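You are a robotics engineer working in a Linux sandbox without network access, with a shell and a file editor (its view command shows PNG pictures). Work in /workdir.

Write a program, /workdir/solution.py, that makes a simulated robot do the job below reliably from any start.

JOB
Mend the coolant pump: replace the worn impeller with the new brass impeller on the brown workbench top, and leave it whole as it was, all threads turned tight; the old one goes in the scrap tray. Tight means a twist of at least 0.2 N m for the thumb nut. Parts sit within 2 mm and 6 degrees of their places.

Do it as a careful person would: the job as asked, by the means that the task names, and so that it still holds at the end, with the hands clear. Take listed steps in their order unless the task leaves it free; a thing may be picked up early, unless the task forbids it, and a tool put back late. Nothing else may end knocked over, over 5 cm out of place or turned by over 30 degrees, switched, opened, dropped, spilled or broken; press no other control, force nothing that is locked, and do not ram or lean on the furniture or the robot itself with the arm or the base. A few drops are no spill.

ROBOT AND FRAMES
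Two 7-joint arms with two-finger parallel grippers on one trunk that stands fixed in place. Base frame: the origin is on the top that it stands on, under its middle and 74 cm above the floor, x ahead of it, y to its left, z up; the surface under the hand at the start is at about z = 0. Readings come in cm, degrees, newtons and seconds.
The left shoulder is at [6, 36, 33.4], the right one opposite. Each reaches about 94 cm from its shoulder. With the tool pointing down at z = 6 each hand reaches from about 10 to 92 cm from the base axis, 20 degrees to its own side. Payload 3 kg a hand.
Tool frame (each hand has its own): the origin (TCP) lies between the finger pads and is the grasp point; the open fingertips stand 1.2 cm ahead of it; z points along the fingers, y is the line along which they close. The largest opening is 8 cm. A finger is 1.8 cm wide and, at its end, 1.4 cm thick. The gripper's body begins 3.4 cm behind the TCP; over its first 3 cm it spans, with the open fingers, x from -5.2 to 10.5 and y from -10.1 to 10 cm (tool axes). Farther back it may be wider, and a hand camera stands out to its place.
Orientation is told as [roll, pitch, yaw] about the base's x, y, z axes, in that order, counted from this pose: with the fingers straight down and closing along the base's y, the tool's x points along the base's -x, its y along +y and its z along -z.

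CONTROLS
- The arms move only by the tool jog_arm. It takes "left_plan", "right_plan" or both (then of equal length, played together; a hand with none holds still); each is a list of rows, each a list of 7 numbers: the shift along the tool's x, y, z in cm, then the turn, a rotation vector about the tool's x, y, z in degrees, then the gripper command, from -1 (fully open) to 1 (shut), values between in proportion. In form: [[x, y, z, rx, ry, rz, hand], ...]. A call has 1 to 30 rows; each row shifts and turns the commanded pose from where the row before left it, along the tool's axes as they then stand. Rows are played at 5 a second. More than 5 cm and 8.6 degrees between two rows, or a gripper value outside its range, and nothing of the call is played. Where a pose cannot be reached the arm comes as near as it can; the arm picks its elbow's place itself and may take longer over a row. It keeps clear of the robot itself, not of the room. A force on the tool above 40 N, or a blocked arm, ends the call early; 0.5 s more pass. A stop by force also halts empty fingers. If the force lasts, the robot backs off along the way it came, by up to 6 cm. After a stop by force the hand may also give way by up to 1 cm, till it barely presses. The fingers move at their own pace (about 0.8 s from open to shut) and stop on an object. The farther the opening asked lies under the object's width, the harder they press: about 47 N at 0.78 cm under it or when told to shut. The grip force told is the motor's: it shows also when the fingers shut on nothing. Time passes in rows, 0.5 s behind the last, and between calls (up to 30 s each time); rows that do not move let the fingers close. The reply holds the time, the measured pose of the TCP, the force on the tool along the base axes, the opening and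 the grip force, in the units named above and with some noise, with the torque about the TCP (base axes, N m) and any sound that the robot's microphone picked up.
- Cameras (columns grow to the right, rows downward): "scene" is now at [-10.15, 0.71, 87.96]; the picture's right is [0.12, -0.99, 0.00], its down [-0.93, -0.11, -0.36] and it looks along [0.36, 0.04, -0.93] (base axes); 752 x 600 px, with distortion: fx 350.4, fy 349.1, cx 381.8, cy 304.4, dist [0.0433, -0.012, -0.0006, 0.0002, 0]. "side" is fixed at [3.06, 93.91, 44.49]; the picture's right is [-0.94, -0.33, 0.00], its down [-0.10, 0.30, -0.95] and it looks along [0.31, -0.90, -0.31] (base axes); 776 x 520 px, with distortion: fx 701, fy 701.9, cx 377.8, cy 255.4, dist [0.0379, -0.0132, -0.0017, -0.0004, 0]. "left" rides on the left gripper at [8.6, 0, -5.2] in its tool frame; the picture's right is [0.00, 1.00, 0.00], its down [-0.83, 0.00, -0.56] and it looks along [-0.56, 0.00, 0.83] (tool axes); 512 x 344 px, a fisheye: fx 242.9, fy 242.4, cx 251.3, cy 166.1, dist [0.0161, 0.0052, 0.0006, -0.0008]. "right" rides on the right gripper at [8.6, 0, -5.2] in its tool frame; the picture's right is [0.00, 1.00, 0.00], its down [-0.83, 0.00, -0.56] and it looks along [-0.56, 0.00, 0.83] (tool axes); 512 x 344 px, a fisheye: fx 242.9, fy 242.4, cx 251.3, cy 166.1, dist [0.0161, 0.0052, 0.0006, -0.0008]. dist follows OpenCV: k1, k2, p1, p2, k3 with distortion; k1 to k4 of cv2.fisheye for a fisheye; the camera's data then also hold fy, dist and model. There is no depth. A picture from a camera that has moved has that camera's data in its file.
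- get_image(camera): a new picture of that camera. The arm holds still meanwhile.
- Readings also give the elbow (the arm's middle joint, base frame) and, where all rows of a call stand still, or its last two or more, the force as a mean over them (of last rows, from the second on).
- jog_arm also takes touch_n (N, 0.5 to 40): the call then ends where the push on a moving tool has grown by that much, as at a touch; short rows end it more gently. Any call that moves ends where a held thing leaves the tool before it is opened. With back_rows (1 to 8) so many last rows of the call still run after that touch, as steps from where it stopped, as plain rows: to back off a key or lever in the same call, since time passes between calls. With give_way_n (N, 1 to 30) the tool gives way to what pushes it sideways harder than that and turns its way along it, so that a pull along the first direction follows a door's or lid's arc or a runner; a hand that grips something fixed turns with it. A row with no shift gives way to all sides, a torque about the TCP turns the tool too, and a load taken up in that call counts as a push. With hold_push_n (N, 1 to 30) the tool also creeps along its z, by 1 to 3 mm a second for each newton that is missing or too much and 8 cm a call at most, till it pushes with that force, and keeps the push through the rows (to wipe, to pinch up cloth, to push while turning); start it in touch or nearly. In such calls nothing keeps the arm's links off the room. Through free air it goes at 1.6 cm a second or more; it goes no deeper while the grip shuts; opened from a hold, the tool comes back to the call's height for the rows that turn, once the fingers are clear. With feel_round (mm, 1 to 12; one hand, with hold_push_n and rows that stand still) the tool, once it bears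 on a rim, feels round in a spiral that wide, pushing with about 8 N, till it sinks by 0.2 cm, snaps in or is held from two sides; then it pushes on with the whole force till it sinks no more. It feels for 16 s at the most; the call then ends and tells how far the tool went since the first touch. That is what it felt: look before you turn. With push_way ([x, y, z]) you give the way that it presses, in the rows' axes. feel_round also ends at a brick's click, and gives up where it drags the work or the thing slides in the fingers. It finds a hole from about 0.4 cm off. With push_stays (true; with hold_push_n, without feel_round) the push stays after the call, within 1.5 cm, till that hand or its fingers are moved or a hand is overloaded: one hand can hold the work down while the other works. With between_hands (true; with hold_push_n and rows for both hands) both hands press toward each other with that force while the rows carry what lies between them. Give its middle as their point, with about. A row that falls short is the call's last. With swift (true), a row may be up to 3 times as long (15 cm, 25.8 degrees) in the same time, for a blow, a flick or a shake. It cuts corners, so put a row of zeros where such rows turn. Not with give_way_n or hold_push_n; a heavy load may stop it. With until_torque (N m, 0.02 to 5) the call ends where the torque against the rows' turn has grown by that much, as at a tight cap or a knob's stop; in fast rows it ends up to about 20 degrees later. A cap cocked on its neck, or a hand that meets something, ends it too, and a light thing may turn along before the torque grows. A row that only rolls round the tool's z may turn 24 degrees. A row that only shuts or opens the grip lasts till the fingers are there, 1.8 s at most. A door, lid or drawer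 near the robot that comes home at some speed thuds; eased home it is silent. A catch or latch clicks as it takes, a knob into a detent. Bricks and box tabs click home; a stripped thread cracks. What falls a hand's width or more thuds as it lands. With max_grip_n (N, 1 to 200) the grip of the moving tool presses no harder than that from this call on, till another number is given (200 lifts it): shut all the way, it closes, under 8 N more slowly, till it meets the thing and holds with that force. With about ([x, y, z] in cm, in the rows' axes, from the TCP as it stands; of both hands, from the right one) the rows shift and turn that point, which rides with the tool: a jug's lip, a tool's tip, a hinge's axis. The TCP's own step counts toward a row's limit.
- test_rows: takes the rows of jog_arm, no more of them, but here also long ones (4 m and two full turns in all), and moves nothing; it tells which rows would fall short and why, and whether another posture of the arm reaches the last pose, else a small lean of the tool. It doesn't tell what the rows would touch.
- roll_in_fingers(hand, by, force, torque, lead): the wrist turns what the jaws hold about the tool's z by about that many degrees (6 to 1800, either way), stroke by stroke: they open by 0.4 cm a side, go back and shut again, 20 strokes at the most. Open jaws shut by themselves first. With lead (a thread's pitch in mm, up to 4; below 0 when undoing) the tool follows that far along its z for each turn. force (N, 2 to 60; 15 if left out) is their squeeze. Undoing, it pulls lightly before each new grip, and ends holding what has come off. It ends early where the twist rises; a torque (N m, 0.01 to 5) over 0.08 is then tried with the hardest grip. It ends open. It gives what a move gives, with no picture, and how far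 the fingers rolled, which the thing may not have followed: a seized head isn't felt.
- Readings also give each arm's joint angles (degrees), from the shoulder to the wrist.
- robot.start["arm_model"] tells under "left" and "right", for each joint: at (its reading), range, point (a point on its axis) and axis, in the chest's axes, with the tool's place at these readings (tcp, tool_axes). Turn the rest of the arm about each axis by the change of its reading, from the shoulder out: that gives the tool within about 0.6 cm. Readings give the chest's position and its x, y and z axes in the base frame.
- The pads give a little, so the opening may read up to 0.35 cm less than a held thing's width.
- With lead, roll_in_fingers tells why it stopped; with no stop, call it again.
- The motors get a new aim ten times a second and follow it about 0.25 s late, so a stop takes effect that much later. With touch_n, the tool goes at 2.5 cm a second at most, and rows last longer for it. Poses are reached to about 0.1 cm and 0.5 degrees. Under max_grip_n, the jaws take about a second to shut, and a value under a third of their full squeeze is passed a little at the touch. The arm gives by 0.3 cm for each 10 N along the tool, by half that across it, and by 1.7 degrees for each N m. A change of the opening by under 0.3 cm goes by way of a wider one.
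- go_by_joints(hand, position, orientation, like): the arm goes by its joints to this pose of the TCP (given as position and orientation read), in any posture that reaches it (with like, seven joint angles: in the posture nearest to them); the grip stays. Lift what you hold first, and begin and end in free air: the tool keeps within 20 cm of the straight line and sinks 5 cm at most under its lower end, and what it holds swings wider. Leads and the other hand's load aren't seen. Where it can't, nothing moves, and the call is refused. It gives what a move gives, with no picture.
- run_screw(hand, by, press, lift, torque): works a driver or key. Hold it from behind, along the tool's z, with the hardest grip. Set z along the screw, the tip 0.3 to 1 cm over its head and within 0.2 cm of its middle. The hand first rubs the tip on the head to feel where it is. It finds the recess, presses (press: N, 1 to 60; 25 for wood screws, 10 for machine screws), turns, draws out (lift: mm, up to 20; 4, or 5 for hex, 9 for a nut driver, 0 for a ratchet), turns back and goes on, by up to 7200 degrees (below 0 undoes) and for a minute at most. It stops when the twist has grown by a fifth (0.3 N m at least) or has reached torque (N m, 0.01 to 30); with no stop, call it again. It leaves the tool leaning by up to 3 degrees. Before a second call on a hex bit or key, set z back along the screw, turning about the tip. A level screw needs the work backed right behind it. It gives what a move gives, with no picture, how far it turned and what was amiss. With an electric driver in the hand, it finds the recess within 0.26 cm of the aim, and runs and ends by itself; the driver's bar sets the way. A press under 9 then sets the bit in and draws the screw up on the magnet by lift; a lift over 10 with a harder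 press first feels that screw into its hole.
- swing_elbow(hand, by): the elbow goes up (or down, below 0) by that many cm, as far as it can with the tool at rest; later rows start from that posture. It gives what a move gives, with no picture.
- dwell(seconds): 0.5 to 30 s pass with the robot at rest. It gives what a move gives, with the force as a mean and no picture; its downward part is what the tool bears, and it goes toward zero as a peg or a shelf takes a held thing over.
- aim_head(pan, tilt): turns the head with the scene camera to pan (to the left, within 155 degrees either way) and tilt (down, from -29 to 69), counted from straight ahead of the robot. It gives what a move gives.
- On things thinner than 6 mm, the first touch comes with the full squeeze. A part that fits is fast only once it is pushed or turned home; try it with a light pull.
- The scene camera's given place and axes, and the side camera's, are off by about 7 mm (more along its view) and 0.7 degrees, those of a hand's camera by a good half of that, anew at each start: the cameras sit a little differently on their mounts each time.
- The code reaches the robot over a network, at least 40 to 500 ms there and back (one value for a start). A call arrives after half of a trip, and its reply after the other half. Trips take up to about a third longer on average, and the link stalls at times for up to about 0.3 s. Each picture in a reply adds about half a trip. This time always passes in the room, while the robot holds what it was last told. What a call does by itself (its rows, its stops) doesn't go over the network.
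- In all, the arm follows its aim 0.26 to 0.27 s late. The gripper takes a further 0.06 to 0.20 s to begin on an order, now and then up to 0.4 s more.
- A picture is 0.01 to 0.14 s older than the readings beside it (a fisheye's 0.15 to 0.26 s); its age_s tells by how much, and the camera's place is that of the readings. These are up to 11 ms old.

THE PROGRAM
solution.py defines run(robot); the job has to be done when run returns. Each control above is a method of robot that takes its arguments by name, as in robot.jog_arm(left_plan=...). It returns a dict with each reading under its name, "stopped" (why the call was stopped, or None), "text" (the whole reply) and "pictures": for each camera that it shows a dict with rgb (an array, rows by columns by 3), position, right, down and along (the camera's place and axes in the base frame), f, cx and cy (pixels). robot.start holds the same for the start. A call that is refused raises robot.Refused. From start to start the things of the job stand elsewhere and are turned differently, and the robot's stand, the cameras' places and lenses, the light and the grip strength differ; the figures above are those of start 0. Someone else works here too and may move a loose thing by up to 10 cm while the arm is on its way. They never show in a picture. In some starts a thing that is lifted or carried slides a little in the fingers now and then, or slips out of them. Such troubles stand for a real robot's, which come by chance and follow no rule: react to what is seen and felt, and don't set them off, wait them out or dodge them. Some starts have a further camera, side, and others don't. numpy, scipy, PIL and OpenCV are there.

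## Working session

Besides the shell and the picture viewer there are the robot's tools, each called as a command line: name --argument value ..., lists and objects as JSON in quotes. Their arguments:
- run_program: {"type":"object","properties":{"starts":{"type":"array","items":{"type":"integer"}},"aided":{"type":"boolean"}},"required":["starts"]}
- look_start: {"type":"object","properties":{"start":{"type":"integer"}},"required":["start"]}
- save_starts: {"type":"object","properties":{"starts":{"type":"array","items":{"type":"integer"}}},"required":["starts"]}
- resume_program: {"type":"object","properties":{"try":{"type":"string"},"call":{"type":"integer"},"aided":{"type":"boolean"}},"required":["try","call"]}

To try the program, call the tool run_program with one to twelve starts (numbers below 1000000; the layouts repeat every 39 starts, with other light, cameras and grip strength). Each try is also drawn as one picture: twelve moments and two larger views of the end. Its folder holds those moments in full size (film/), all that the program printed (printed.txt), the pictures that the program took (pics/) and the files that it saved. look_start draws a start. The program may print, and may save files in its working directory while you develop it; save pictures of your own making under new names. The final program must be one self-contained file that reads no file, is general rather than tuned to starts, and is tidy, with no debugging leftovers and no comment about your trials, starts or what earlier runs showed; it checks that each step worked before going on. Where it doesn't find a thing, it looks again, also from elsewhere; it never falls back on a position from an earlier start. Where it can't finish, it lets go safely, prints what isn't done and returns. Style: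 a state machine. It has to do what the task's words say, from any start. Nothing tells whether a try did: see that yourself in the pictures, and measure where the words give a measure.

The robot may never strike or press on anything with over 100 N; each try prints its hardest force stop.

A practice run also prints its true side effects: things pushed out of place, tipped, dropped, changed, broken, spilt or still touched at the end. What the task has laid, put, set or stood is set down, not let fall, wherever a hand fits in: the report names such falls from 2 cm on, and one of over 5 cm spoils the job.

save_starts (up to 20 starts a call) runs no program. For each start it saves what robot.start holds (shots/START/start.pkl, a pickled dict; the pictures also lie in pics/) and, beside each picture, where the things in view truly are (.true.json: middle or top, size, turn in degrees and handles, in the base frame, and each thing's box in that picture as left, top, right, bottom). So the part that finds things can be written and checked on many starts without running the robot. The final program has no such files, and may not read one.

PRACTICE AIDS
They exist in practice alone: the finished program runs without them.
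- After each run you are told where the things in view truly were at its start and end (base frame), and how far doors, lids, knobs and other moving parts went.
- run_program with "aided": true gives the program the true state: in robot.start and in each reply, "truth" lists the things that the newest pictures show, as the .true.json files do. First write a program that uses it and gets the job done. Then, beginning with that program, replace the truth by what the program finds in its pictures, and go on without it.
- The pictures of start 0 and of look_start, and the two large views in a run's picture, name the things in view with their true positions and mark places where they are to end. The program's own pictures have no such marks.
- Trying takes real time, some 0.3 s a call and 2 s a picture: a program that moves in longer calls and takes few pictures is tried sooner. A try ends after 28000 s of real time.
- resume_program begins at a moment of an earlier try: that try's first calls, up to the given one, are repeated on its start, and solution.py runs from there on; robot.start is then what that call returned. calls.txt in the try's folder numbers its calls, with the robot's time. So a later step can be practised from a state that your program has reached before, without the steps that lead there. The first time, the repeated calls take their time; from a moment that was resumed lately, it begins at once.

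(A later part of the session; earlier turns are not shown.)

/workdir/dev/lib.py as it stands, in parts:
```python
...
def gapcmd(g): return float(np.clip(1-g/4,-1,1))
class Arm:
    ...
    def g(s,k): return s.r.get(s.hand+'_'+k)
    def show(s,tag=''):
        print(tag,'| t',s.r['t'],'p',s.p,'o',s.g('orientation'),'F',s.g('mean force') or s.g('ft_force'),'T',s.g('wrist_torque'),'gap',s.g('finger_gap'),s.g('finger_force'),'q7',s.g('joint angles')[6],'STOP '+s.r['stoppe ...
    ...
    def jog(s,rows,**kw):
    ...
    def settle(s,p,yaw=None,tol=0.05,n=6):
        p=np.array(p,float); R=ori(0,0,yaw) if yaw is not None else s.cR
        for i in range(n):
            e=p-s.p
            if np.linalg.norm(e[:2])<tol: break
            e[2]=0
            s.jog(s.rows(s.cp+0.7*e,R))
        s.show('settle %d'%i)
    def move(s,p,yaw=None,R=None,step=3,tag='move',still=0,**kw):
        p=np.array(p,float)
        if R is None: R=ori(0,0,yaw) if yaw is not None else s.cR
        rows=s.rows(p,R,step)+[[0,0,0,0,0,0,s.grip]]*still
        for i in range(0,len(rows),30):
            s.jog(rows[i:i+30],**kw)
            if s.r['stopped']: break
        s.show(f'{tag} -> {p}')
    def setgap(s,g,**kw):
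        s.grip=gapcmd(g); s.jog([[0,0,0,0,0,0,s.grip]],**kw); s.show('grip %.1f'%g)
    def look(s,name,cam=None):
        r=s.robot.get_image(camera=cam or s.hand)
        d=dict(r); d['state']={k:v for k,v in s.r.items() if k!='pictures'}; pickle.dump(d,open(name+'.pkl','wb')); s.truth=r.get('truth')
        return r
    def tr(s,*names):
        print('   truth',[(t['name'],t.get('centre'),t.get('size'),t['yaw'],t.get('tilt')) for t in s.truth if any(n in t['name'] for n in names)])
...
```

```bash
cd /workdir; cat > solution.py <<'EOF'
import sys; sys.path.insert(0,'/workdir/dev')
from lib import *
def run(robot):
    a=Arm(robot,'left',1)
    C=np.array([27.5,-15,0])
    a.jog([[0,0,0,0,0,0,1]],max_grip_n=35)
    a.move(C+[0,0,11],-120); a.move(C+[0,0,8.5],-120)
    for mode,kw in (('A',dict(hold_push_n=7,until_torque=0.08)),('B',dict(hold_push_n=7,give_way_n=1.5,until_torque=0.08))):
      for yaw,d in ((-140,(0,0)),(-140,(0.1,0)),(-140,(0,0.15)),(-140,(-0.2,0)),(-140,(0,-0.2))):
        print('---',mode,yaw,d)
        P=C+[*d,0]
        a.move(P+[0,0,8.5],yaw); a.settle(P+[0,0,8.5],tol=0.07,n=3)
        a.move(a.cp*[1,1,0]+[0,0,6.6],touch_n=3,step=0.2,still=2)
        try:
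            a.jog([[0,0,0,0,0,0,1]]*3+[[0,0,0,0,0,1.5,1]]*14,**kw); a.show('turn'); print([l for l in a.r['text'].split('\n') if not l.startswith(('left','right_','chest','head','t:'))])
        except robot.Refused as e: print('refused',e); break
        a.look('i'); a.truth=[t for t in a.truth if t.get('centre',[0,0,0])[2]>3]; a.tr('brass')
        a.move(a.cp*[1,1,0]+[0,0,8.5],step=0.5)
EOF
```

```text
(no output)
```

resume_program --try "runs/009_start5" --call 233 --aided true

```text
start 5: the program ran to its end; ended at 816 s after 62 calls; force stops 0; side effects: pu impeller is still touched; picture: runs/011_start5/film.png
truly, at the start (base frame, cm): brass impeller middle [26.5, -0.6, 0.9], turned -44.0 degrees; stage chamber middle [27.5, -15.0, 3.5], turned -90.0 degrees; stage chamber middle [27.5, -15.0, 5.6], turned -90.0 degrees; suction cover middle [27.5, -15.0, 7.9], turned -90.0 degrees; thumb nut middle [27.5, -9.8, 8.7], turned -90.0 degrees; thumb nut middle [27.5, -20.2, 8.7], turned -90.0 degrees; scrap top [31.7, -35.8, 0.4], turned -122.0 degrees; pump leaflet middle [59.1, -17.3, 13.3], turned -96.0 degrees; electric motor middle [64.5, -49.8, 5.6], turned -110.0 degrees; scrap tray middle [31.7, -35.8, 1.5], turned -122.0 degrees
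truly, at the end (base frame, cm): brass impeller middle [27.4, -15.0, 7.0], turned -96.0 degrees; stage chamber middle [44.3, 10.1, 1.3], turned -90.0 degrees; brass impeller middle [36.3, 15.7, 0.9], turned -90.0 degrees; stage chamber middle [22.0, 12.0, 1.3], turned -90.0 degrees; suction cover middle [22.0, 12.0, 3.5], turned -90.0 degrees; thumb nut middle [38.1, 2.0, 0.8], turned 92.0 degrees; thumb nut middle [37.8, 8.8, 0.8], turned -179.0 degrees; worn impeller middle [31.7, -35.8, 1.3], turned -65.0 degrees; scrap top [31.7, -35.8, 0.4], turned -122.0 degrees; scrap tray middle [31.7, -35.8, 1.5], turned -122.0 degrees; pump leaflet middle [59.1, -17.3, 13.3], turned -96.0 degrees; electric motor middle [64.5, -49.8, 5.6], turned -110.0 degrees
.01] gap 1.83 34.3 q7 -62.6 STOP stopped in row 4 (left hand): the force on the tool changed by as much as was asked; the c
turn | t 795.0 p [ 27.47 -15.02   5.88] o [-0.1, 0.1, -160.7] F [0.1, -0.2, 1.2] T [-0.02, 0.03, 0.07] gap 1.83 34.0 q7 -78.8 STOP stopped in row 17 (left hand): the torque grew by the amount asked; the commanded pose is 
['stopped in row 17 (left hand): the torque grew by the amount asked; the commanded pose is now the measured one']
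   truth [('brass impeller', [27.5, -15.0, 4.6], [4.7, 4.7, 1.7], -97.0, 0)]
move -> [ 27.47 -15.02   8.5 ] | t 797.3 p [ 27.38 -14.94   8.58] o [-0.1, 0.1, -160.7] F [0.3, 0.6, -0.6] T [-0.01, 0.06, 0.0] gap 1.83 34.1 q7 -80.4 
--- B -140 (-0.2, 0)
move -> [ 27.3 -15.    8.5] | t 798.6 p [ 27.32 -14.97   8.39] o [-0.2, 0.0, -140.2] F [0.5, 0.2, -0.8] T [0.0, 0.01, 0.01] gap 1.83 34.5 q7 -62.0 
settle 0 | t 798.6 p [ 27.32 -14.97   8.39] o [-0.2, 0.0, -140.2] F [0.5, 0.2, -0.8] T [0.0, 0.01, 0.01] gap 1.83 34.5 q7 -62.0 
move -> [ 27.3 -15.    6.6] | t 800.4 p [ 27.44 -15.03   7.94] o [-0.2, 0.1, -139.8] F [0.0, 0.8, 0.1] T [0.0, 0.03, -0.01] gap 1.83 34.2 q7 -61.5 STOP stopped in row 5 (left hand): the force on the tool changed by as much as was asked; the c
turn | t 804.5 p [ 27.48 -15.01   5.72] o [-0.1, 0.2, -161.1] F [-1.1, 0.4, 3.1] T [0.09, 0.06, 0.0] gap 1.83 34.5 q7 -78.3 
[]
   truth [('brass impeller', [27.5, -15.0, 4.5], [4.7, 4.7, 1.7], -97.0, 0)]
move -> [ 27.48 -15.01   8.5 ] | t 806.9 p [ 27.44 -15.02   8.35] o [0.0, 0.2, -161.1] F [0.1, 0.5, -0.5] T [-0.03, 0.0, -0.01] gap 1.83 33.8 q7 -79.8 
--- B -140 (0, -0.2)
move -> [ 27.5 -15.2   8.5] | t 808.3 p [ 27.45 -15.2    8.42] o [0.1, -0.3, -140.1] F [-0.3, -0.3, -0.4] T [-0.04, 0.01, 0.01] gap 1.83 34.4 q7 -61.5 
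settle 0 | t 808.3 p [ 27.45 -15.2    8.42] o [0.1, -0.3, -140.1] F [-0.3, -0.3, -0.4] T [-0.04, 0.01, 0.01] gap 1.83 34.4 q7 -61.5 
move -> [ 27.5 -15.2   6.6] | t 809.8 p [ 27.42 -15.22   8.09] o [0.1, -0.3, -140.2] F [0.4, 0.2, 0.0] T [0.01, -0.01, 0.01] gap 1.83 33.9 q7 -61.3 STOP stopped in row 4 (left hand): the force on the tool changed by as much as was asked; the c
turn | t 814.0 p [ 27.46 -15.     5.81] o [0.0, -0.3, -160.8] F [0.9, 1.6, 1.2] T [-0.04, 0.03, 0.05] gap 1.83 34.5 q7 -78.2 
[]
   truth [('brass impeller', [27.5, -15.0, 4.6], [4.7, 4.7, 1.7], -96.0, 0)]
move -> [ 27.46 -15.     8.5 ] | t 816.3 p [ 27.37 -15.04   8.31] o [-0.1, -0.2, -160.9] F [0.3, 0.2, -0.5] T [-0.01, -0.01, -0.02] gap 1.83 34.6 q7 -79.5
```

```bash
cd /workdir; R=$(ls -d runs/* | tail -1); echo $R; grep -v -e "8.5 *\] |" -e settle $R/printed.txt | cut -c1-230 | head -30
```

```text
runs/011_start5
move -> [ 27.5 -15.   11. ] | t 713.0 p [ 27.35 -15.    11.06] o [-0.1, 0.1, -120.1] F [-0.1, -0.5, -1.1] T [-0.02, 0.0, 0.02] gap 1.83 34.6 q7 -50.3 
--- A -140 (0, 0)
move -> [ 27.5  -14.82   6.6 ] | t 720.1 p [ 27.46 -15.01   7.93] o [0.2, -0.2, -140.1] F [-0.2, 0.0, -0.3] T [-0.01, -0.03, 0.01] gap 1.83 34.6 q7 -67.2 STOP stopped in row 5 (left hand): the force on the tool changed by as much 
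turn | t 724.1 p [ 27.44 -14.99   5.57] o [0.0, 0.0, -157.4] F [-0.1, 0.9, 0.0] T [0.01, 0.01, 0.03] gap 1.83 34.9 q7 -81.1 STOP stopped in row 17 (left hand): the torque grew by the amount asked; the commanded pose is 
['stopped in row 17 (left hand): the torque grew by the amount asked; the commanded pose is now the measured one']
   truth [('brass impeller', [27.5, -15.0, 4.3], [4.7, 4.7, 1.7], -97.0, 0)]
--- A -140 (0.1, 0)
move -> [ 27.6 -15.    6.6] | t 729.4 p [ 27.59 -15.02   8.03] o [-0.1, -0.1, -140.1] F [-0.8, 0.1, -0.6] T [0.02, 0.01, -0.01] gap 1.83 34.2 q7 -66.7 STOP stopped in row 5 (left hand): the force on the tool changed by as much as 
turn | t 733.8 p [ 27.49 -15.01   7.43] o [-0.3, 0.2, -157.5] F [-1.0, -0.2, -0.4] T [0.02, -0.03, 0.04] gap 1.83 34.1 q7 -81.0 STOP stopped in row 17 (left hand): the torque grew by the amount asked; the commanded pose is 
['stopped in row 17 (left hand): the torque grew by the amount asked; the commanded pose is now the measured one']
   truth [('brass impeller', [27.5, -15.0, 6.2], [4.7, 4.7, 1.7], -96.0, 2)]
--- A -140 (0, 0.15)
move -> [ 27.5  -14.85   6.6 ] | t 738.7 p [ 27.52 -15.     7.9 ] o [0.1, 0.1, -140.0] F [0.2, -0.7, 0.0] T [0.0, -0.01, 0.0] gap 1.83 34.5 q7 -65.5 STOP stopped in row 6 (left hand): the force on the tool changed by as much as wa
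turn | t 743.2 p [ 27.46 -15.03   6.56] o [0.3, 0.2, -158.8] F [0.7, -0.3, -1.0] T [-0.01, -0.05, 0.04] gap 1.83 34.1 q7 -80.9 STOP stopped in row 17 (left hand): the torque grew by the amount asked; the commanded pose is 
['stopped in row 17 (left hand): the torque grew by the amount asked; the commanded pose is now the measured one']
   truth [('brass impeller', [27.5, -15.0, 5.3], [4.7, 4.7, 1.7], -97.0, 0)]
--- A -140 (-0.2, 0)
move -> [ 27.28 -15.08   6.6 ] | t 749.0 p [ 27.23 -15.07   8.1 ] o [0.2, 0.0, -140.1] F [0.5, 0.7, 0.2] T [0.02, -0.02, 0.01] gap 1.83 33.9 q7 -64.6 STOP stopped in row 4 (left hand): the force on the tool changed by as much as w
turn | t 752.8 p [ 27.38 -15.05   7.16] o [0.1, -0.2, -155.8] F [0.6, -0.6, 0.0] T [-0.04, 0.07, 0.05] gap 1.83 34.4 q7 -78.3 STOP stopped in row 15 (left hand): the torque grew by the amount asked; the commanded pose is 
['stopped in row 15 (left hand): the torque grew by the amount asked; the commanded pose is now the measured one']
   truth [('brass impeller', [27.5, -15.0, 5.9], [4.7, 4.7, 1.7], -93.0, 5)]
--- A -140 (0, -0.2)
move -> [ 27.54 -15.16   6.6 ] | t 758.2 p [ 27.47 -15.21   8.06] o [0.0, -0.2, -139.9] F [-1.4, 0.4, 0.1] T [0.02, 0.0, 0.03] gap 1.83 33.9 q7 -64.4 STOP stopped in row 4 (left hand): the force on the tool changed by as much as w
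turn | t 763.5 p [ 27.37 -15.22   7.98] o [-0.2, 0.3, -160.6] F [-3.1, 4.5, 6.7] T [0.14, 0.09, 0.01] gap 1.83 34.5 q7 -81.8 
[]
   truth [('brass impeller', [27.5, -15.2, 6.7], [4.7, 4.7, 1.7], -98.0, 4)]
--- B -140 (0, 0)
move -> [ 27.39 -15.01   6.6 ] | t 768.6 p [ 27.58 -14.99   8.12] o [0.0, -0.2, -140.4] F [-0.3, -1.0, 0.7] T [-0.02, 0.01, -0.03] gap 1.83 34.0 q7 -64.5 STOP stopped in row 3 (left hand): the force on the tool changed by as much 
turn | t 772.8 p [ 27.44 -15.02   6.01] o [0.1, -0.3, -159.2] F [0.4, -0.4, 0.8] T [-0.04, 0.03, 0.04] gap 1.83 33.9 q7 -79.6 STOP stopped in row 17 (left hand): the torque grew by the amount asked; the commanded pose is 
['stopped in row 17 (left hand): the torque grew by the amount asked; the commanded pose is now the measured one']
```

```bash
cd /workdir; tail -1 runs/011_start5/calls.txt; cat > solution.py <<'EOF'
import sys; sys.path.insert(0,'/workdir/dev')
from lib import *
def near(a,name,p):
    t=min([t for t in a.truth if name in t['name']],key=lambda t:np.linalg.norm(np.array(t['centre'])-p)); print('   truth',t['name'],t['centre'],t['yaw'],t['tilt'])
def run(robot):
    a=Arm(robot,'left',1)
    C=np.array([27.5,-15,0]); Z=[0,0,0,0,0,0,1]
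    # shaft at -90: tool -154.7; regrip so that the tool ends at -122
    a.move(C+[0,0,8.5],-154.7)
    a.move(a.cp*[1,1,0]+[0,0,6.6],touch_n=3,step=0.2,still=2)
    a.jog([Z]*12,hold_push_n=7,give_way_n=1.5); a.show('push')
    a.look('j0'); near(a,'brass',a.p)
    a.setgap(3); a.look('j1'); near(a,'brass',a.p)
    a.move(C+[0,0,9],-154.7); a.move(C+[0,0,9],-122); a.look('j2'); near(a,'brass',C)
    a.move(C+[0,0,13.5]); a.setgap(7.5); a.move([44.3,10.1,13.5],-90)
    a.move([44.3,10.1,5]); a.settle([44.3,10.1,5]); a.move(a.cp*[1,1,0]+[0,0,1.9]); a.setgap(0,max_grip_n=35); a.look('j3'); near(a,'cham',a.p)
    a.move([44.3,10.1,13.5]); a.move(C+[0,0,13.5],-122); a.move(C+[0,0,9])
    for d in ((0,0),(0.1,0),(0,0.15),(-0.2,0),(0,-0.3)):
        print('---',d)
        P=C+[*d,0]
        a.move(P+[0,0,8.5],-122); a.settle(P+[0,0,8.5],tol=0.07,n=3)
        a.move(a.cp*[1,1,0]+[0,0,3.6],touch_n=4,step=0.3,still=2)
        a.look('j4'); near(a,'cham',a.p)
        a.jog([Z]*15,hold_push_n=8,give_way_n=1.5); a.show('push')
        a.look('j5'); near(a,'cham',a.p)
        a.move(a.cp*[1,1,0]+[0,0,8.5],step=0.5)
EOF
```

```text
295 816.3 s jog_arm
```

resume_program --try "runs/011_start5" --call 295 --aided true

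```text
start 5: the program ran to its end; ended at 908 s after 56 calls; force stops 0; side effects: pu chamber is still touched; picture: runs/012_start5/film.png
truly, at the start (base frame, cm): brass impeller middle [26.5, -0.6, 0.9], turned -44.0 degrees; stage chamber middle [27.5, -15.0, 3.5], turned -90.0 degrees; stage chamber middle [27.5, -15.0, 5.6], turned -90.0 degrees; suction cover middle [27.5, -15.0, 7.9], turned -90.0 degrees; thumb nut middle [27.5, -9.8, 8.7], turned -90.0 degrees; thumb nut middle [27.5, -20.2, 8.7], turned -90.0 degrees; scrap top [31.7, -35.8, 0.4], turned -122.0 degrees; pump leaflet middle [59.1, -17.3, 13.3], turned -96.0 degrees; electric motor middle [64.5, -49.8, 5.6], turned -110.0 degrees; scrap tray middle [31.7, -35.8, 1.5], turned -122.0 degrees
truly, at the end (base frame, cm): brass impeller middle [27.5, -15.0, 3.1], turned -90.0 degrees; stage chamber middle [27.5, -15.1, 8.0], turned -122.0 degrees; brass impeller middle [36.3, 15.7, 0.9], turned -90.0 degrees; stage chamber middle [22.0, 12.0, 1.3], turned -90.0 degrees; suction cover middle [22.0, 12.0, 3.5], turned -90.0 degrees; thumb nut middle [38.1, 2.0, 0.8], turned 92.0 degrees; thumb nut middle [37.7, 8.7, 0.8], turned -179.0 degrees; worn impeller middle [31.7, -35.8, 1.3], turned -65.0 degrees; scrap top [31.7, -35.8, 0.4], turned -122.0 degrees; scrap tray middle [31.7, -35.8, 1.5], turned -122.0 degrees; pump leaflet middle [59.1, -17.3, 13.3], turned -96.0 degrees; electric motor middle [64.5, -49.8, 5.6], turned -110.0 degrees
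.77 35.4 q7 -43.8 
move -> [ 27.5  -14.85   3.6 ] | t 878.8 p [ 27.57 -14.87   4.16] o [-0.2, 0.1, -122.2] F [-1.5, -1.9, -1.6] T [-0.05, 0.01, -0.01] gap 5.77 35.9 q7 -41.7 STOP stopped in row 16 (left hand): the force on the tool changed by as much as was asked; the 
   truth stage chamber [27.5, -14.9, 3.7] -122.0 0
push | t 882.9 p [ 27.56 -14.92   3.89] o [-0.1, 0.1, -122.1] F [-0.7, -0.75, 6.13] T [-0.07, 0.12, 0.0] gap 5.77 35.6 q7 -41.3 
   truth stage chamber [27.5, -15.0, 3.5] -122.0 0
move -> [ 27.56 -14.92   8.5 ] | t 886.0 p [ 27.56 -15.04   8.2 ] o [-0.2, 0.2, -122.2] F [-0.2, 0.1, -2.1] T [0.0, -0.03, 0.0] gap 5.77 35.3 q7 -43.5 
--- (-0.2, 0)
move -> [ 27.3 -15.    8.5] | t 886.9 p [ 27.24 -15.02   8.34] o [-0.2, 0.2, -122.2] F [0.2, 0.9, -0.6] T [0.01, 0.04, -0.02] gap 5.77 35.3 q7 -43.2 
settle 0 | t 886.9 p [ 27.24 -15.02   8.34] o [-0.2, 0.2, -122.2] F [0.2, 0.9, -0.6] T [0.01, 0.04, -0.02] gap 5.77 35.3 q7 -43.2 
move -> [ 27.3 -15.    3.6] | t 889.9 p [ 27.3  -14.82   5.72] o [-0.2, 0.2, -122.2] F [1.4, -1.0, -1.0] T [-0.01, 0.01, 0.05] gap 5.77 36.1 q7 -41.8 STOP stopped in row 11 (left hand): the force on the tool changed by as much as was asked; the 
   truth stage chamber [27.3, -14.9, 5.3] -122.0 0
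push | t 894.1 p [ 27.48 -14.95   3.89] o [0.0, 0.1, -122.1] F [1.83, -0.47, 3.22] T [-0.07, 0.12, 0.05] gap 5.77 36.1 q7 -40.8 
   truth stage chamber [27.5, -15.0, 3.5] -122.0 0
move -> [ 27.48 -14.95   8.5 ] | t 897.2 p [ 27.43 -14.74   8.22] o [0.0, 0.1, -122.1] F [-0.3, -1.0, -0.9] T [0.0, 0.0, 0.01] gap 5.77 36.0 q7 -43.0 
--- (0, -0.3)
move -> [ 27.5 -15.3   8.5] | t 898.1 p [ 27.47 -15.28   8.38] o [0.0, 0.1, -122.1] F [-0.8, -0.7, -1.0] T [0.01, -0.05, 0.03] gap 5.77 35.6 q7 -42.9 
settle 0 | t 898.1 p [ 27.47 -15.28   8.38] o [0.0, 0.1, -122.1] F [-0.8, -0.7, -1.0] T [0.01, -0.05, 0.03] gap 5.77 35.6 q7 -42.9 
move -> [ 27.5 -15.3   3.6] | t 901.0 p [ 27.55 -15.33   5.8 ] o [0.0, 0.1, -122.1] F [-0.2, 2.5, -1.4] T [0.0, 0.02, -0.04] gap 5.77 35.4 q7 -41.5 STOP stopped in row 11 (left hand): the force on the tool changed by as much as was asked; the 
   truth stage chamber [27.5, -15.4, 5.4] -122.0 0
push | t 905.2 p [ 27.52 -15.     3.88] o [0.0, 0.1, -122.1] F [-0.2, 1.78, 2.78] T [-0.01, -0.01, -0.03] gap 5.77 35.4 q7 -40.5 
   truth stage chamber [27.5, -15.0, 3.5] -122.0 0
move -> [ 27.52 -15.     8.5 ] | t 908.3 p [ 27.55 -15.07   8.43] o [0.0, 0.1, -122.1] F [0.0, 0.3, -1.5] T [0.0, 0.02, -0.02] gap 5.77 36.2 q7 -42.8
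```

```bash
cd /workdir; R=$(ls -d runs/* | tail -1); echo $R; grep -v -e "8.5 *\] |" -e 13.5 $R/printed.txt | cut -c1-170 | head -50
```

```text
runs/012_start5
move -> [ 27.5 -15.    6.6] | t 819.0 p [ 27.58 -15.     8.  ] o [-0.1, -0.2, -154.6] F [-0.3, -0.6, -0.8] T [0.02, 0.01, 0.03] gap 1.84 33.7 q7 -73.9 STOP stopped in row
push | t 822.3 p [ 27.49 -14.99   5.41] o [-0.1, -0.2, -154.6] F [-1.35, -0.44, 0.52] T [-0.01, 0.02, -0.01] gap 1.84 33.9 q7 -72.2 
   truth brass impeller [27.5, -15.0, 4.2] -90.0 1
grip 3.0 | t 823.8 p [ 27.49 -15.     5.42] o [-0.1, -0.2, -154.6] F [0.01, -0.14, -0.31] T [0.02, 0.0, 0.02] gap 3.06 0.0 q7 -72.2 
   truth brass impeller [27.5, -15.0, 3.1] -90.0 0
move -> [ 27.5 -15.    9. ] | t 825.3 p [ 27.42 -15.11   9.04] o [0.1, 0.5, -154.6] F [-0.2, 0.5, 0.3] T [-0.01, 0.01, 0.01] gap 3.06 0.2 q7 -73.3 
move -> [ 27.5 -15.    9. ] | t 827.1 p [ 27.45 -14.84   9.08] o [0.0, -0.2, -121.9] F [0.5, 0.3, 0.3] T [-0.01, -0.02, -0.02] gap 3.06 0.1 q7 -44.9 
   truth brass impeller [27.5, -15.0, 3.1] -90.0 0
move -> [44.3 10.1  5. ] | t 834.5 p [44.46 10.01  5.21] o [-0.1, 0.0, -90.1] F [-0.3, -0.1, 0.1] T [0.0, -0.02, 0.0] gap 7.48 0.0 q7 -52.4 
settle 5 | t 840.2 p [44.33 10.08  4.97] o [0.0, 0.0, -90.1] F [-0.2, -0.6, 0.1] T [0.02, -0.01, -0.04] gap 7.48 0.1 q7 -52.3 
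move -> [44.21 10.19  1.9 ] | t 841.4 p [44.19 10.13  1.71] o [-0.1, 0.0, -90.1] F [-0.6, -0.1, 0.4] T [0.02, 0.02, -0.01] gap 7.48 0.1 q7 -51.3 
grip 0.0 | t 843.1 p [44.18 10.14  1.71] o [0.0, 0.0, -90.1] F [-0.12, -0.23, 0.03] T [0.02, -0.03, 0.0] gap 5.77 35.7 q7 -51.3 
   truth stage chamber [44.2, 10.1, 1.3] -90.0 0
move -> [ 27.5 -15.    9. ] | t 849.3 p [ 27.44 -15.01   9.12] o [0.2, -0.1, -121.9] F [0.0, -0.3, -1.6] T [0.01, 0.0, 0.01] gap 5.77 35.4 q7 -44.3 
--- (0, 0)
settle 0 | t 850.2 p [ 27.47 -15.     8.46] o [0.2, 0.0, -121.9] F [-0.6, 0.1, -0.7] T [0.02, 0.01, 0.03] gap 5.77 35.3 q7 -44.0 
move -> [ 27.5 -15.    3.6] | t 854.5 p [ 27.47 -14.98   3.89] o [0.1, -0.1, -121.9] F [-0.4, 0.2, -0.2] T [0.02, 0.02, 0.01] gap 5.77 35.5 q7 -41.7 STOP stopped in row 1
   truth stage chamber [27.5, -15.0, 3.5] -122.0 0
push | t 858.7 p [ 27.48 -14.96   3.89] o [0.1, -0.1, -121.9] F [-0.24, 1.21, 6.31] T [0.12, -0.02, -0.04] gap 5.77 36.2 q7 -41.8 
   truth stage chamber [27.5, -15.0, 3.5] -122.0 0
--- (0.1, 0)
settle 1 | t 863.7 p [ 27.63 -15.06   8.37] o [0.0, -0.1, -121.9] F [0.2, -0.6, -0.3] T [-0.03, 0.01, 0.0] gap 5.77 36.1 q7 -43.9 
move -> [ 27.59 -15.06   3.6 ] | t 866.7 p [ 27.58 -15.09   5.63] o [0.0, -0.1, -121.9] F [-1.3, 1.0, -0.7] T [0.02, 0.0, 0.01] gap 5.77 35.8 q7 -42.4 STOP stopped in row
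   truth stage chamber [27.6, -15.1, 5.2] -122.0 0
push | t 870.8 p [ 27.56 -14.99   3.92] o [0.0, -0.1, -121.9] F [-0.37, 1.35, 3.88] T [0.05, 0.07, -0.07] gap 5.77 36.2 q7 -41.5 
   truth stage chamber [27.5, -15.0, 3.5] -122.0 0
--- (0, 0.15)
settle 0 | t 874.8 p [ 27.48 -14.81   8.25] o [-0.2, 0.2, -122.2] F [-0.5, -0.1, -1.3] T [0.0, -0.01, 0.01] gap 5.77 35.4 q7 -43.8 
move -> [ 27.5  -14.85   3.6 ] | t 878.8 p [ 27.57 -14.87   4.16] o [-0.2, 0.1, -122.2] F [-1.5, -1.9, -1.6] T [-0.05, 0.01, -0.01] gap 5.77 35.9 q7 -41.7 STOP stopped in
   truth stage chamber [27.5, -14.9, 3.7] -122.0 0
push | t 882.9 p [ 27.56 -14.92   3.89] o [-0.1, 0.1, -122.1] F [-0.7, -0.75, 6.13] T [-0.07, 0.12, 0.0] gap 5.77 35.6 q7 -41.3 
   truth stage chamber [27.5, -15.0, 3.5] -122.0 0
--- (-0.2, 0)
settle 0 | t 886.9 p [ 27.24 -15.02   8.34] o [-0.2, 0.2, -122.2] F [0.2, 0.9, -0.6] T [0.01, 0.04, -0.02] gap 5.77 35.3 q7 -43.2 
move -> [ 27.3 -15.    3.6] | t 889.9 p [ 27.3  -14.82   5.72] o [-0.2, 0.2, -122.2] F [1.4, -1.0, -1.0] T [-0.01, 0.01, 0.05] gap 5.77 36.1 q7 -41.8 STOP stopped in row 
   truth stage chamber [27.3, -14.9, 5.3] -122.0 0
push | t 894.1 p [ 27.48 -14.95   3.89] o [0.0, 0.1, -122.1] F [1.83, -0.47, 3.22] T [-0.07, 0.12, 0.05] gap 5.77 36.1 q7 -40.8 
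   truth stage chamber [27.5, -15.0, 3.5] -122.0 0
--- (0, -0.3)
settle 0 | t 898.1 p [ 27.47 -15.28   8.38] o [0.0, 0.1, -122.1] F [-0.8, -0.7, -1.0] T [0.01, -0.05, 0.03] gap 5.77 35.6 q7 -42.9 
move -> [ 27.5 -15.3   3.6] | t 901.0 p [ 27.55 -15.33   5.8 ] o [0.0, 0.1, -122.1] F [-0.2, 2.5, -1.4] T [0.0, 0.02, -0.04] gap 5.77 35.4 q7 -41.5 STOP stopped in row 11
   truth stage chamber [27.5, -15.4, 5.4] -122.0 0
push | t 905.2 p [ 27.52 -15.     3.88] o [0.0, 0.1, -122.1] F [-0.2, 1.78, 2.78] T [-0.01, -0.01, -0.03] gap 5.77 35.4 q7 -40.5 
   truth stage chamber [27.5, -15.0, 3.5] -122.0 0
```

```bash
cd /workdir; grep -n -E " 50[0-4]\.[0-9] s" runs/007_start5/calls.txt; cat > solution.py <<'EOF'
import sys; sys.path.insert(0,'/workdir/dev')
from lib import *
def near(a,name,p):
    t=min([t for t in a.truth if name in t['name']],key=lambda t:np.linalg.norm(np.array(t['centre'])-p)); print('   truth',t['name'],t['centre'],t['yaw'],t['tilt'])
def run(robot):
    a=Arm(robot,'left',gapcmd(7.5))
    C=np.array([27.5,-15,0]); Z=[0,0,0,0,0,0,1]
    a.move(C+[0,0,14],-90); a.move(C+[0,0,10.5],-90); a.settle(C+[0,0,10],tol=0.07,n=3)
    a.move(a.cp*[1,1,0]+[0,0,8.3]); a.setgap(0,max_grip_n=35); a.look('k0'); near(a,'cover',a.p)
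    a.move(a.cp+[0,0,2.5],step=0.5,still=3); a.move(a.cp+[0,0,3],still=3); a.look('k1'); near(a,'cover',a.p); a.look('k1s','side')
    for yaw,d in ((-90,(0,0)),(-90,(0.12,0)),(-90,(0,0.2)),(-92,(0,0)),(-88.5,(-0.15,0.1)),(-90,(0,0))):
        print('---',yaw,d)
        P=C+[*d,0]
        a.move(P+[0,0,11],yaw); a.settle(P+[0,0,8.5],tol=0.07,n=3)
        a.move(a.cp*[1,1,0]+[0,0,7.9],touch_n=4,step=0.3,still=2)
        a.jog([Z]*15,hold_push_n=8,give_way_n=1.5); a.show('push')
        a.look('j5'); near(a,'cover',a.p)
        a.move(a.cp*[1,1,0]+[0,0,11],step=0.5)
    a.move(a.cp*[1,1,0]+[0,0,7.9],touch_n=4,step=0.3,still=2)
    a.jog([Z]*10,hold_push_n=8,give_way_n=1.5); a.show('push')
    a.setgap(7.5)
    a.move(C+[0,0,13],-90); a.move([38.1,2,13],-90); a.setgap(4)
    a.move([38.1,2,4]); a.look('k2'); a.settle([38.1,2,4],tol=0.07,n=3); a.move(a.cp*[1,1,0]+[0,0,1.6]); a.setgap(0,max_grip_n=25); a.look('k3'); near(a,'nut',a.p)
    a.move([38.1,2,13]); a.move([27.5,-9.8,13],-90); a.move([27.5,-9.8,11.5]); a.look('k4'); near(a,'nut',a.p)
    for d in ((0,0),(0.1,0),(0,0.2),(-0.3,0)):
        print('---',d)
        P=np.array([27.5,-9.8,0])+[*d,0]
        a.move(P+[0,0,11.5]); a.settle(P+[0,0,8.5],tol=0.07,n=3)
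        a.move(a.cp*[1,1,0]+[0,0,9.4],touch_n=3,step=0.3,still=2)
        a.jog([Z]*10,hold_push_n=5,give_way_n=1.5); a.show('push')
        a.look('k5'); near(a,'nut',a.p)
        a.move(a.cp*[1,1,0]+[0,0,11.5],step=0.5)
EOF
```

```text
80:80 500.2 s jog_arm
81:81 500.5 s get_image
82:82 502.0 s jog_arm
83:83 504.4 s jog_arm
```

resume_program --try "runs/007_start5" --call 82 --aided true

```text
start 5: the program ran to its end; ended at 636 s after 94 calls; force stops 0; side effects: pu nut is still touched; picture: runs/013_start5/film.png
truly, at the start (base frame, cm): brass impeller middle [26.5, -0.6, 0.9], turned -44.0 degrees; stage chamber middle [27.5, -15.0, 3.5], turned -90.0 degrees; stage chamber middle [27.5, -15.0, 5.6], turned -90.0 degrees; suction cover middle [27.5, -15.0, 7.9], turned -90.0 degrees; thumb nut middle [27.5, -9.8, 8.7], turned -90.0 degrees; thumb nut middle [27.5, -20.2, 8.7], turned -90.0 degrees; scrap top [31.7, -35.8, 0.4], turned -122.0 degrees; pump leaflet middle [59.1, -17.3, 13.3], turned -96.0 degrees; electric motor middle [64.5, -49.8, 5.6], turned -110.0 degrees; scrap tray middle [31.7, -35.8, 1.5], turned -122.0 degrees
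truly, at the end (base frame, cm): brass impeller middle [26.5, -0.6, 0.9], turned -44.0 degrees; stage chamber middle [27.5, -15.0, 3.5], turned -90.0 degrees; stage chamber middle [27.5, -14.9, 5.7], turned -90.0 degrees; suction cover middle [27.5, -15.0, 7.9], turned -90.0 degrees; thumb nut middle [27.2, -9.9, 10.6], turned 90.0 degrees; thumb nut middle [38.2, 8.8, 0.8], turned -180.0 degrees; scrap top [31.7, -35.8, 0.4], turned -122.0 degrees; scrap tray middle [31.7, -35.8, 1.5], turned -122.0 degrees; pump leaflet middle [59.1, -17.3, 13.3], turned -96.0 degrees; electric motor middle [64.5, -49.8, 5.6], turned -110.0 degrees
.6 -9.8 11.5] | t 609.9 p [27.54 -9.73 11.43] o [-0.3, 0.0, -90.4] F [0.7, 0.8, -0.7] T [-0.01, -0.01, 0.01] gap 2.65 22.0 q7 -29.7 
settle 1 | t 610.9 p [27.62 -9.77 11.42] o [-0.3, 0.0, -90.4] F [0.2, 0.1, 1.1] T [0.0, 0.0, 0.0] gap 2.65 22.4 q7 -29.7 
move -> [27.64 -9.85  9.4 ] | t 612.7 p [27.6  -9.77 10.45] o [-0.3, 0.0, -90.4] F [0.0, -0.4, 0.7] T [0.04, 0.01, 0.02] gap 2.65 21.9 q7 -30.0 STOP stopped in row 5 (left hand): the force on the tool changed by as much as was asked; the c
push | t 615.4 p [27.5  -9.64  9.9 ] o [-0.3, -0.1, -90.4] F [-1.02, 1.8, 2.88] T [0.04, 0.09, -0.01] gap 2.65 22.2 q7 -30.1 
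   truth thumb nut [27.5, -9.8, 9.3] 91.0 0
move -> [27.5  -9.64 11.5 ] | t 617.3 p [27.4  -9.57 11.32] o [-0.3, 0.0, -90.4] F [0.0, -0.3, -1.6] T [0.0, -0.01, -0.01] gap 2.65 22.2 q7 -29.4 
--- (0, 0.2)
move -> [27.5 -9.6 11.5] | t 618.2 p [27.39 -9.59 11.4 ] o [-0.3, 0.0, -90.4] F [-0.4, 0.0, -0.5] T [0.01, -0.01, 0.0] gap 2.65 21.8 q7 -29.4 
settle 1 | t 619.2 p [27.49 -9.64 11.39] o [-0.3, 0.0, -90.4] F [-0.6, 0.0, -1.0] T [0.01, -0.02, 0.01] gap 2.65 22.1 q7 -29.5 
move -> [27.58 -9.61  9.4 ] | t 621.0 p [27.6  -9.53 10.46] o [-0.4, 0.0, -90.4] F [-0.5, -1.2, 0.1] T [-0.06, 0.05, 0.0] gap 2.65 22.1 q7 -30.0 STOP stopped in row 5 (left hand): the force on the tool changed by as much as was asked; the c
push | t 623.8 p [27.5  -9.63  9.92] o [-0.2, -0.1, -90.4] F [-1.47, -1.1, 2.76] T [-0.01, -0.01, -0.02] gap 2.65 21.9 q7 -29.9 
   truth thumb nut [27.5, -9.8, 9.3] 90.0 0
move -> [27.5  -9.63 11.5 ] | t 625.7 p [27.44 -9.63 11.3 ] o [-0.3, 0.0, -90.4] F [-0.6, -0.5, -0.4] T [-0.01, 0.02, 0.0] gap 2.65 22.1 q7 -29.2 
--- (-0.3, 0)
move -> [27.2 -9.8 11.5] | t 626.6 p [27.25 -9.75 11.39] o [-0.3, 0.0, -90.4] F [-0.1, 1.0, -1.1] T [0.01, 0.01, -0.01] gap 2.65 22.2 q7 -28.9 
settle 2 | t 629.5 p [27.23 -9.79 11.42] o [-0.3, 0.0, -90.4] F [-0.8, 0.2, -0.2] T [-0.02, -0.01, 0.01] gap 2.65 22.1 q7 -28.9 
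move -> [27.26 -9.78  9.4 ] | t 631.2 p [27.26 -9.76 10.61] o [-0.3, 0.0, -90.4] F [0.2, 0.6, 0.3] T [0.03, -0.01, -0.01] gap 2.65 22.2 q7 -29.1 STOP stopped in row 4 (left hand): the force on the tool changed by as much as was asked; the c
push | t 634.0 p [27.24 -9.77 10.6 ] o [-0.3, 0.0, -90.4] F [-0.64, 1.6, 4.47] T [0.04, -0.02, 0.0] gap 2.65 22.0 q7 -29.1 
   truth thumb nut [27.2, -10.0, 9.9] 90.0 1
move -> [27.24 -9.77 11.5 ] | t 635.5 p [27.25 -9.76 11.29] o [-0.3, 0.0, -90.4] F [0.2, -0.3, 0.1] T [0.01, 0.01, -0.01] gap 2.65 22.5 q7 -28.8
```

```bash
cd /workdir; R=$(ls -d runs/* | tail -1); echo $R; grep -v -e "11\.[5 ] *\] |" -e settle -e "13. *\] |" $R/printed.txt | cut -c1-150 | head -70
```

```text
runs/013_start5
move -> [ 27.5 -15.   14. ] | t 502.9 p [ 27.43 -14.82  13.8 ] o [0.1, -0.1, -90.1] F [-0.6, 0.5, 0.3] T [0.04, 0.01, -0.01] gap 7.51 0.1 q7 -27.8 
move -> [ 27.5 -15.   10.5] | t 504.1 p [ 27.54 -14.88  10.71] o [0.0, 0.1, -90.2] F [-0.9, -0.6, 0.2] T [0.01, -0.01, 0.02] gap 7.51 0.0 q7 -28.8 
move -> [ 27.51 -15.04   8.3 ] | t 507.9 p [ 27.56 -15.13   8.32] o [0.0, 0.1, -90.2] F [0.6, -1.0, 0.0] T [-0.03, 0.04, 0.02] gap 7.51 0.1 q7 -30.3 
grip 0.0 | t 509.4 p [ 27.55 -15.13   8.28] o [0.2, 0.1, -90.2] F [-0.11, -0.13, 0.28] T [-0.02, -0.06, 0.0] gap 5.62 34.5 q7 -30.2 
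   truth suction cover [27.6, -15.0, 7.9] -90.0 0
move -> [ 27.53 -15.07  10.8 ] | t 512.1 p [ 27.57 -15.24  11.02] o [0.1, 0.1, -90.2] F [-0.02, -0.01, -1.18] T [0.04, -0.01, 0.01] gap 5.62 34.4 q7 -
move -> [ 27.53 -15.1   13.85] | t 513.7 p [ 27.65 -15.17  13.85] o [0.1, 0.1, -90.2] F [0.01, 0.18, -1.07] T [0.01, 0.04, -0.02] gap 5.62 34.2 q7 -28
   truth suction cover [27.7, -15.1, 13.5] -90.0 0
--- -90 (0, 0)
move -> [ 27.42 -14.96   7.9 ] | t 518.8 p [ 27.42 -15.03   9.46] o [0.2, 0.0, -90.1] F [2.7, -2.4, -2.4] T [-0.06, -0.01, 0.01] gap 5.62 34.1 q7 -29.
push | t 522.5 p [ 27.44 -15.03   8.27] o [0.2, 0.1, -90.1] F [0.79, 0.61, 4.67] T [0.1, 0.01, -0.06] gap 5.62 34.3 q7 -30.1 
   truth suction cover [27.4, -15.0, 7.9] -90.0 0
--- -90 (0.12, 0)
move -> [ 27.62 -15.     7.9 ] | t 528.2 p [ 27.53 -15.     9.06] o [0.2, 0.1, -90.1] F [-0.9, -1.5, -0.5] T [0.01, -0.05, -0.01] gap 5.62 34.1 q7 -29
push | t 531.9 p [ 27.52 -14.99   8.27] o [0.2, 0.1, -90.1] F [-0.27, -0.05, 4.99] T [0.09, -0.01, -0.02] gap 5.62 34.4 q7 -29.7 
   truth suction cover [27.5, -14.9, 7.9] -90.0 0
--- -90 (0, 0.2)
SHORT [ 27.58 -14.44  11.  ] [ 27.47 -14.94  10.67] ['t: 538.4', "left joints allow a turn about the tool's z of: [220.0, -170.0]"]
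move -> [ 27.47 -14.94   7.9 ] | t 540.0 p [ 27.51 -14.85  10.1 ] o [0.1, -0.5, -90.2] F [0.1, -1.6, -1.5] T [-0.02, -0.01, 0.0] gap 5.62 33.8 q7 -29.
push | t 543.7 p [ 27.5  -14.92   8.33] o [0.1, -0.2, -90.1] F [-0.27, 0.28, 3.58] T [-0.1, -0.02, -0.01] gap 5.62 34.3 q7 -29.7 
   truth suction cover [27.5, -15.0, 7.9] -90.0 0
--- -92 (0, 0)
move -> [ 27.5 -15.    7.9] | t 548.6 p [ 27.5  -14.93  10.17] o [-0.1, -0.2, -91.6] F [-0.3, 0.1, -1.0] T [-0.04, 0.04, 0.04] gap 5.62 33.8 q7 -30.4 
push | t 552.3 p [ 27.48 -14.98   8.44] o [-0.2, 0.3, -91.1] F [0.61, 0.46, 1.99] T [0.1, 0.01, 0.03] gap 5.62 34.4 q7 -30.1 
   truth suction cover [27.5, -15.0, 8.0] -91.0 3
--- -88.5 (-0.15, 0.1)
move -> [ 27.31 -14.9    7.9 ] | t 559.3 p [ 27.31 -14.86  10.29] o [0.2, -0.3, -88.7] F [0.4, -3.6, -1.0] T [-0.06, -0.02, 0.0] gap 5.62 34.4 q7 -26.
push | t 563.1 p [ 27.49 -14.98   9.13] o [0.2, 1.4, -89.8] F [1.05, -0.93, 3.8] T [0.0, 0.02, 0.0] gap 5.62 34.9 q7 -27.0 
   truth suction cover [27.5, -15.1, 8.7] -90.0 11
--- -90 (0, 0)
move -> [ 27.51 -14.95   7.9 ] | t 569.4 p [ 27.5  -14.96   9.19] o [-0.1, 0.0, -90.2] F [0.6, -1.7, -1.7] T [-0.07, -0.03, 0.05] gap 5.62 34.6 q7 -28
push | t 573.2 p [ 27.49 -14.96   9.15] o [-0.1, 0.0, -90.1] F [-0.04, -0.41, 6.43] T [0.08, 0.01, 0.04] gap 5.62 34.6 q7 -28.2 
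   truth suction cover [27.5, -15.1, 8.7] -90.0 11
move -> [ 27.49 -14.96   7.9 ] | t 577.5 p [ 27.48 -14.9    9.08] o [-0.1, 0.0, -90.0] F [1.3, -1.4, -2.9] T [-0.03, -0.01, 0.03] gap 5.62 34.4 q7 -27
push | t 580.2 p [ 27.47 -14.9    8.3 ] o [0.0, -0.3, -89.9] F [1.08, 0.82, 3.83] T [-0.12, -0.03, 0.05] gap 5.62 34.3 q7 -28.1 
grip 7.5 | t 581.8 p [ 27.46 -14.89   8.29] o [0.0, -0.3, -89.9] F [0.14, 0.13, 0.3] T [0.01, 0.01, 0.03] gap 7.52 0.1 q7 -28.0 
grip 4.0 | t 586.9 p [38.14  1.79 13.04] o [-0.1, 0.2, -90.1] F [0.07, 0.02, 0.13] T [0.01, -0.03, 0.0] gap 4.01 0.1 q7 -46.1 
move -> [38.1  2.   4. ] | t 588.4 p [38.11  2.07  3.87] o [-0.1, 0.3, -90.1] F [0.0, -0.2, 0.2] T [-0.01, -0.01, 0.01] gap 4.01 0.2 q7 -53.8 
move -> [38.09  2.05  1.6 ] | t 591.6 p [38.    2.11  1.39] o [-0.1, 0.3, -90.0] F [0.4, 0.0, 0.4] T [0.01, 0.0, -0.02] gap 4.01 0.1 q7 -54.9 
grip 0.0 | t 593.4 p [37.98  2.12  1.4 ] o [-0.1, 0.2, -90.1] F [-0.04, 0.03, 0.1] T [0.0, -0.01, 0.0] gap 2.65 22.1 q7 -54.9 
   truth thumb nut [38.0, 2.0, 0.8] 91.0 0
   truth thumb nut [27.6, -10.1, 10.8] 91.0 0
--- (0, 0)
move -> [27.43 -9.73  9.4 ] | t 604.2 p [27.45 -9.74 10.37] o [-0.3, 0.0, -90.4] F [0.4, 0.2, -0.3] T [-0.01, 0.02, -0.02] gap 2.65 22.1 q7 -30.1 STOP
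push | t 607.1 p [27.49 -9.66  9.86] o [-0.3, -0.1, -90.4] F [1.07, 1.64, 3.17] T [0.03, 0.03, 0.0] gap 2.65 22.2 q7 -30.3 
   truth thumb nut [27.5, -9.8, 9.3] 91.0 0
--- (0.1, 0)
move -> [27.64 -9.85  9.4 ] | t 612.7 p [27.6  -9.77 10.45] o [-0.3, 0.0, -90.4] F [0.0, -0.4, 0.7] T [0.04, 0.01, 0.02] gap 2.65 21.9 q7 -30.0 STOP s
push | t 615.4 p [27.5  -9.64  9.9 ] o [-0.3, -0.1, -90.4] F [-1.02, 1.8, 2.88] T [0.04, 0.09, -0.01] gap 2.65 22.2 q7 -30.1 
   truth thumb nut [27.5, -9.8, 9.3] 91.0 0
--- (0, 0.2)
move -> [27.58 -9.61  9.4 ] | t 621.0 p [27.6  -9.53 10.46] o [-0.4, 0.0, -90.4] F [-0.5, -1.2, 0.1] T [-0.06, 0.05, 0.0] gap 2.65 22.1 q7 -30.0 STOP 
push | t 623.8 p [27.5  -9.63  9.92] o [-0.2, -0.1, -90.4] F [-1.47, -1.1, 2.76] T [-0.01, -0.01, -0.02] gap 2.65 21.9 q7 -29.9 
   truth thumb nut [27.5, -9.8, 9.3] 90.0 0
--- (-0.3, 0)
move -> [27.26 -9.78  9.4 ] | t 631.2 p [27.26 -9.76 10.61] o [-0.3, 0.0, -90.4] F [0.2, 0.6, 0.3] T [0.03, -0.01, -0.01] gap 2.65 22.2 q7 -29.1 STOP 
push | t 634.0 p [27.24 -9.77 10.6 ] o [-0.3, 0.0, -90.4] F [-0.64, 1.6, 4.47] T [0.04, -0.02, 0.0] gap 2.65 22.0 q7 -29.1 
   truth thumb nut [27.2, -10.0, 9.9] 90.0 1
```

```bash
cd /workdir; grep -n -E " 62[0-6]\.[0-9] s" runs/013_start5/calls.txt; cat > solution.py <<'EOF'
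import sys; sys.path.insert(0,'/workdir/dev')
from lib import *
def near(a,name,p):
    t=min([t for t in a.truth if name in t['name']],key=lambda t:np.linalg.norm(np.array(t['centre'])-p)); print('   truth',t['name'],t['centre'],t['yaw'],t['tilt'])
def run(robot):
    a=Arm(robot,'left',1)
    S=np.array([27.5,-9.8,0]); Z=[0,0,0,0,0,0,1]; op=gapcmd(3.6)
    a.setgap(3.6); a.look('m0'); near(a,'nut',a.p)
    a.move(S+[0,0,10.1],-90)
    a.jog([[0,0,0,0,0,-22.5,op]]*6); a.show('back')
    for k in range(10):
        a.jog([[0,0,0,0,0,0,1]]*4,max_grip_n=10); a.show('shut')
        a.jog([[0,0,0.075/12+(0.1/12 if k==0 else 0),0,0,22.5,1]]*12,until_torque=0.1); a.show('turn')
        a.look('m'); near(a,'nut',a.p)
        if a.r['stopped']: break
        a.jog([[0,0,0,0,0,0,op]]*2+[[0,0,-(0.1/12 if k==0 else 0),0,0,-22.5,op]]*12); a.show('back')
    a.jog([[0,0,0,0,0,0,op]]*2+[[0,0,0,0,0,-20,op]]*4); a.show('back')
    a.jog([[0,0,0,0,0,0,1]]*4,max_grip_n=45); a.show('shut')
    for k in range(20):
        a.jog([[0,0,0,0,0,2,1]]); a.show('tight')
        if abs(a.g('wrist_torque')[2])>0.45: break
    a.look('m'); near(a,'nut',a.p); near(a,'cover',a.p)
    a.jog([[0,0,0,0,0,0,op]]*2+[[0,0,0,0,0,-20,op]]*1); a.show('back')
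    a.look('m'); near(a,'nut',a.p)
    a.jog([[0,0,0,0,0,0,1]]*4,max_grip_n=45); a.show('shut')
    for k in range(20):
        a.jog([[0,0,0,0,0,1,1]]); a.show('tight')
        if abs(a.g('wrist_torque')[2])>0.45: break
    a.look('m'); near(a,'nut',a.p)
EOF
```

```text
165:165 621.0 s jog_arm
166:166 623.8 s jog_arm
167:167 624.0 s get_image
168:168 625.7 s jog_arm
169:169 626.6 s jog_arm
```

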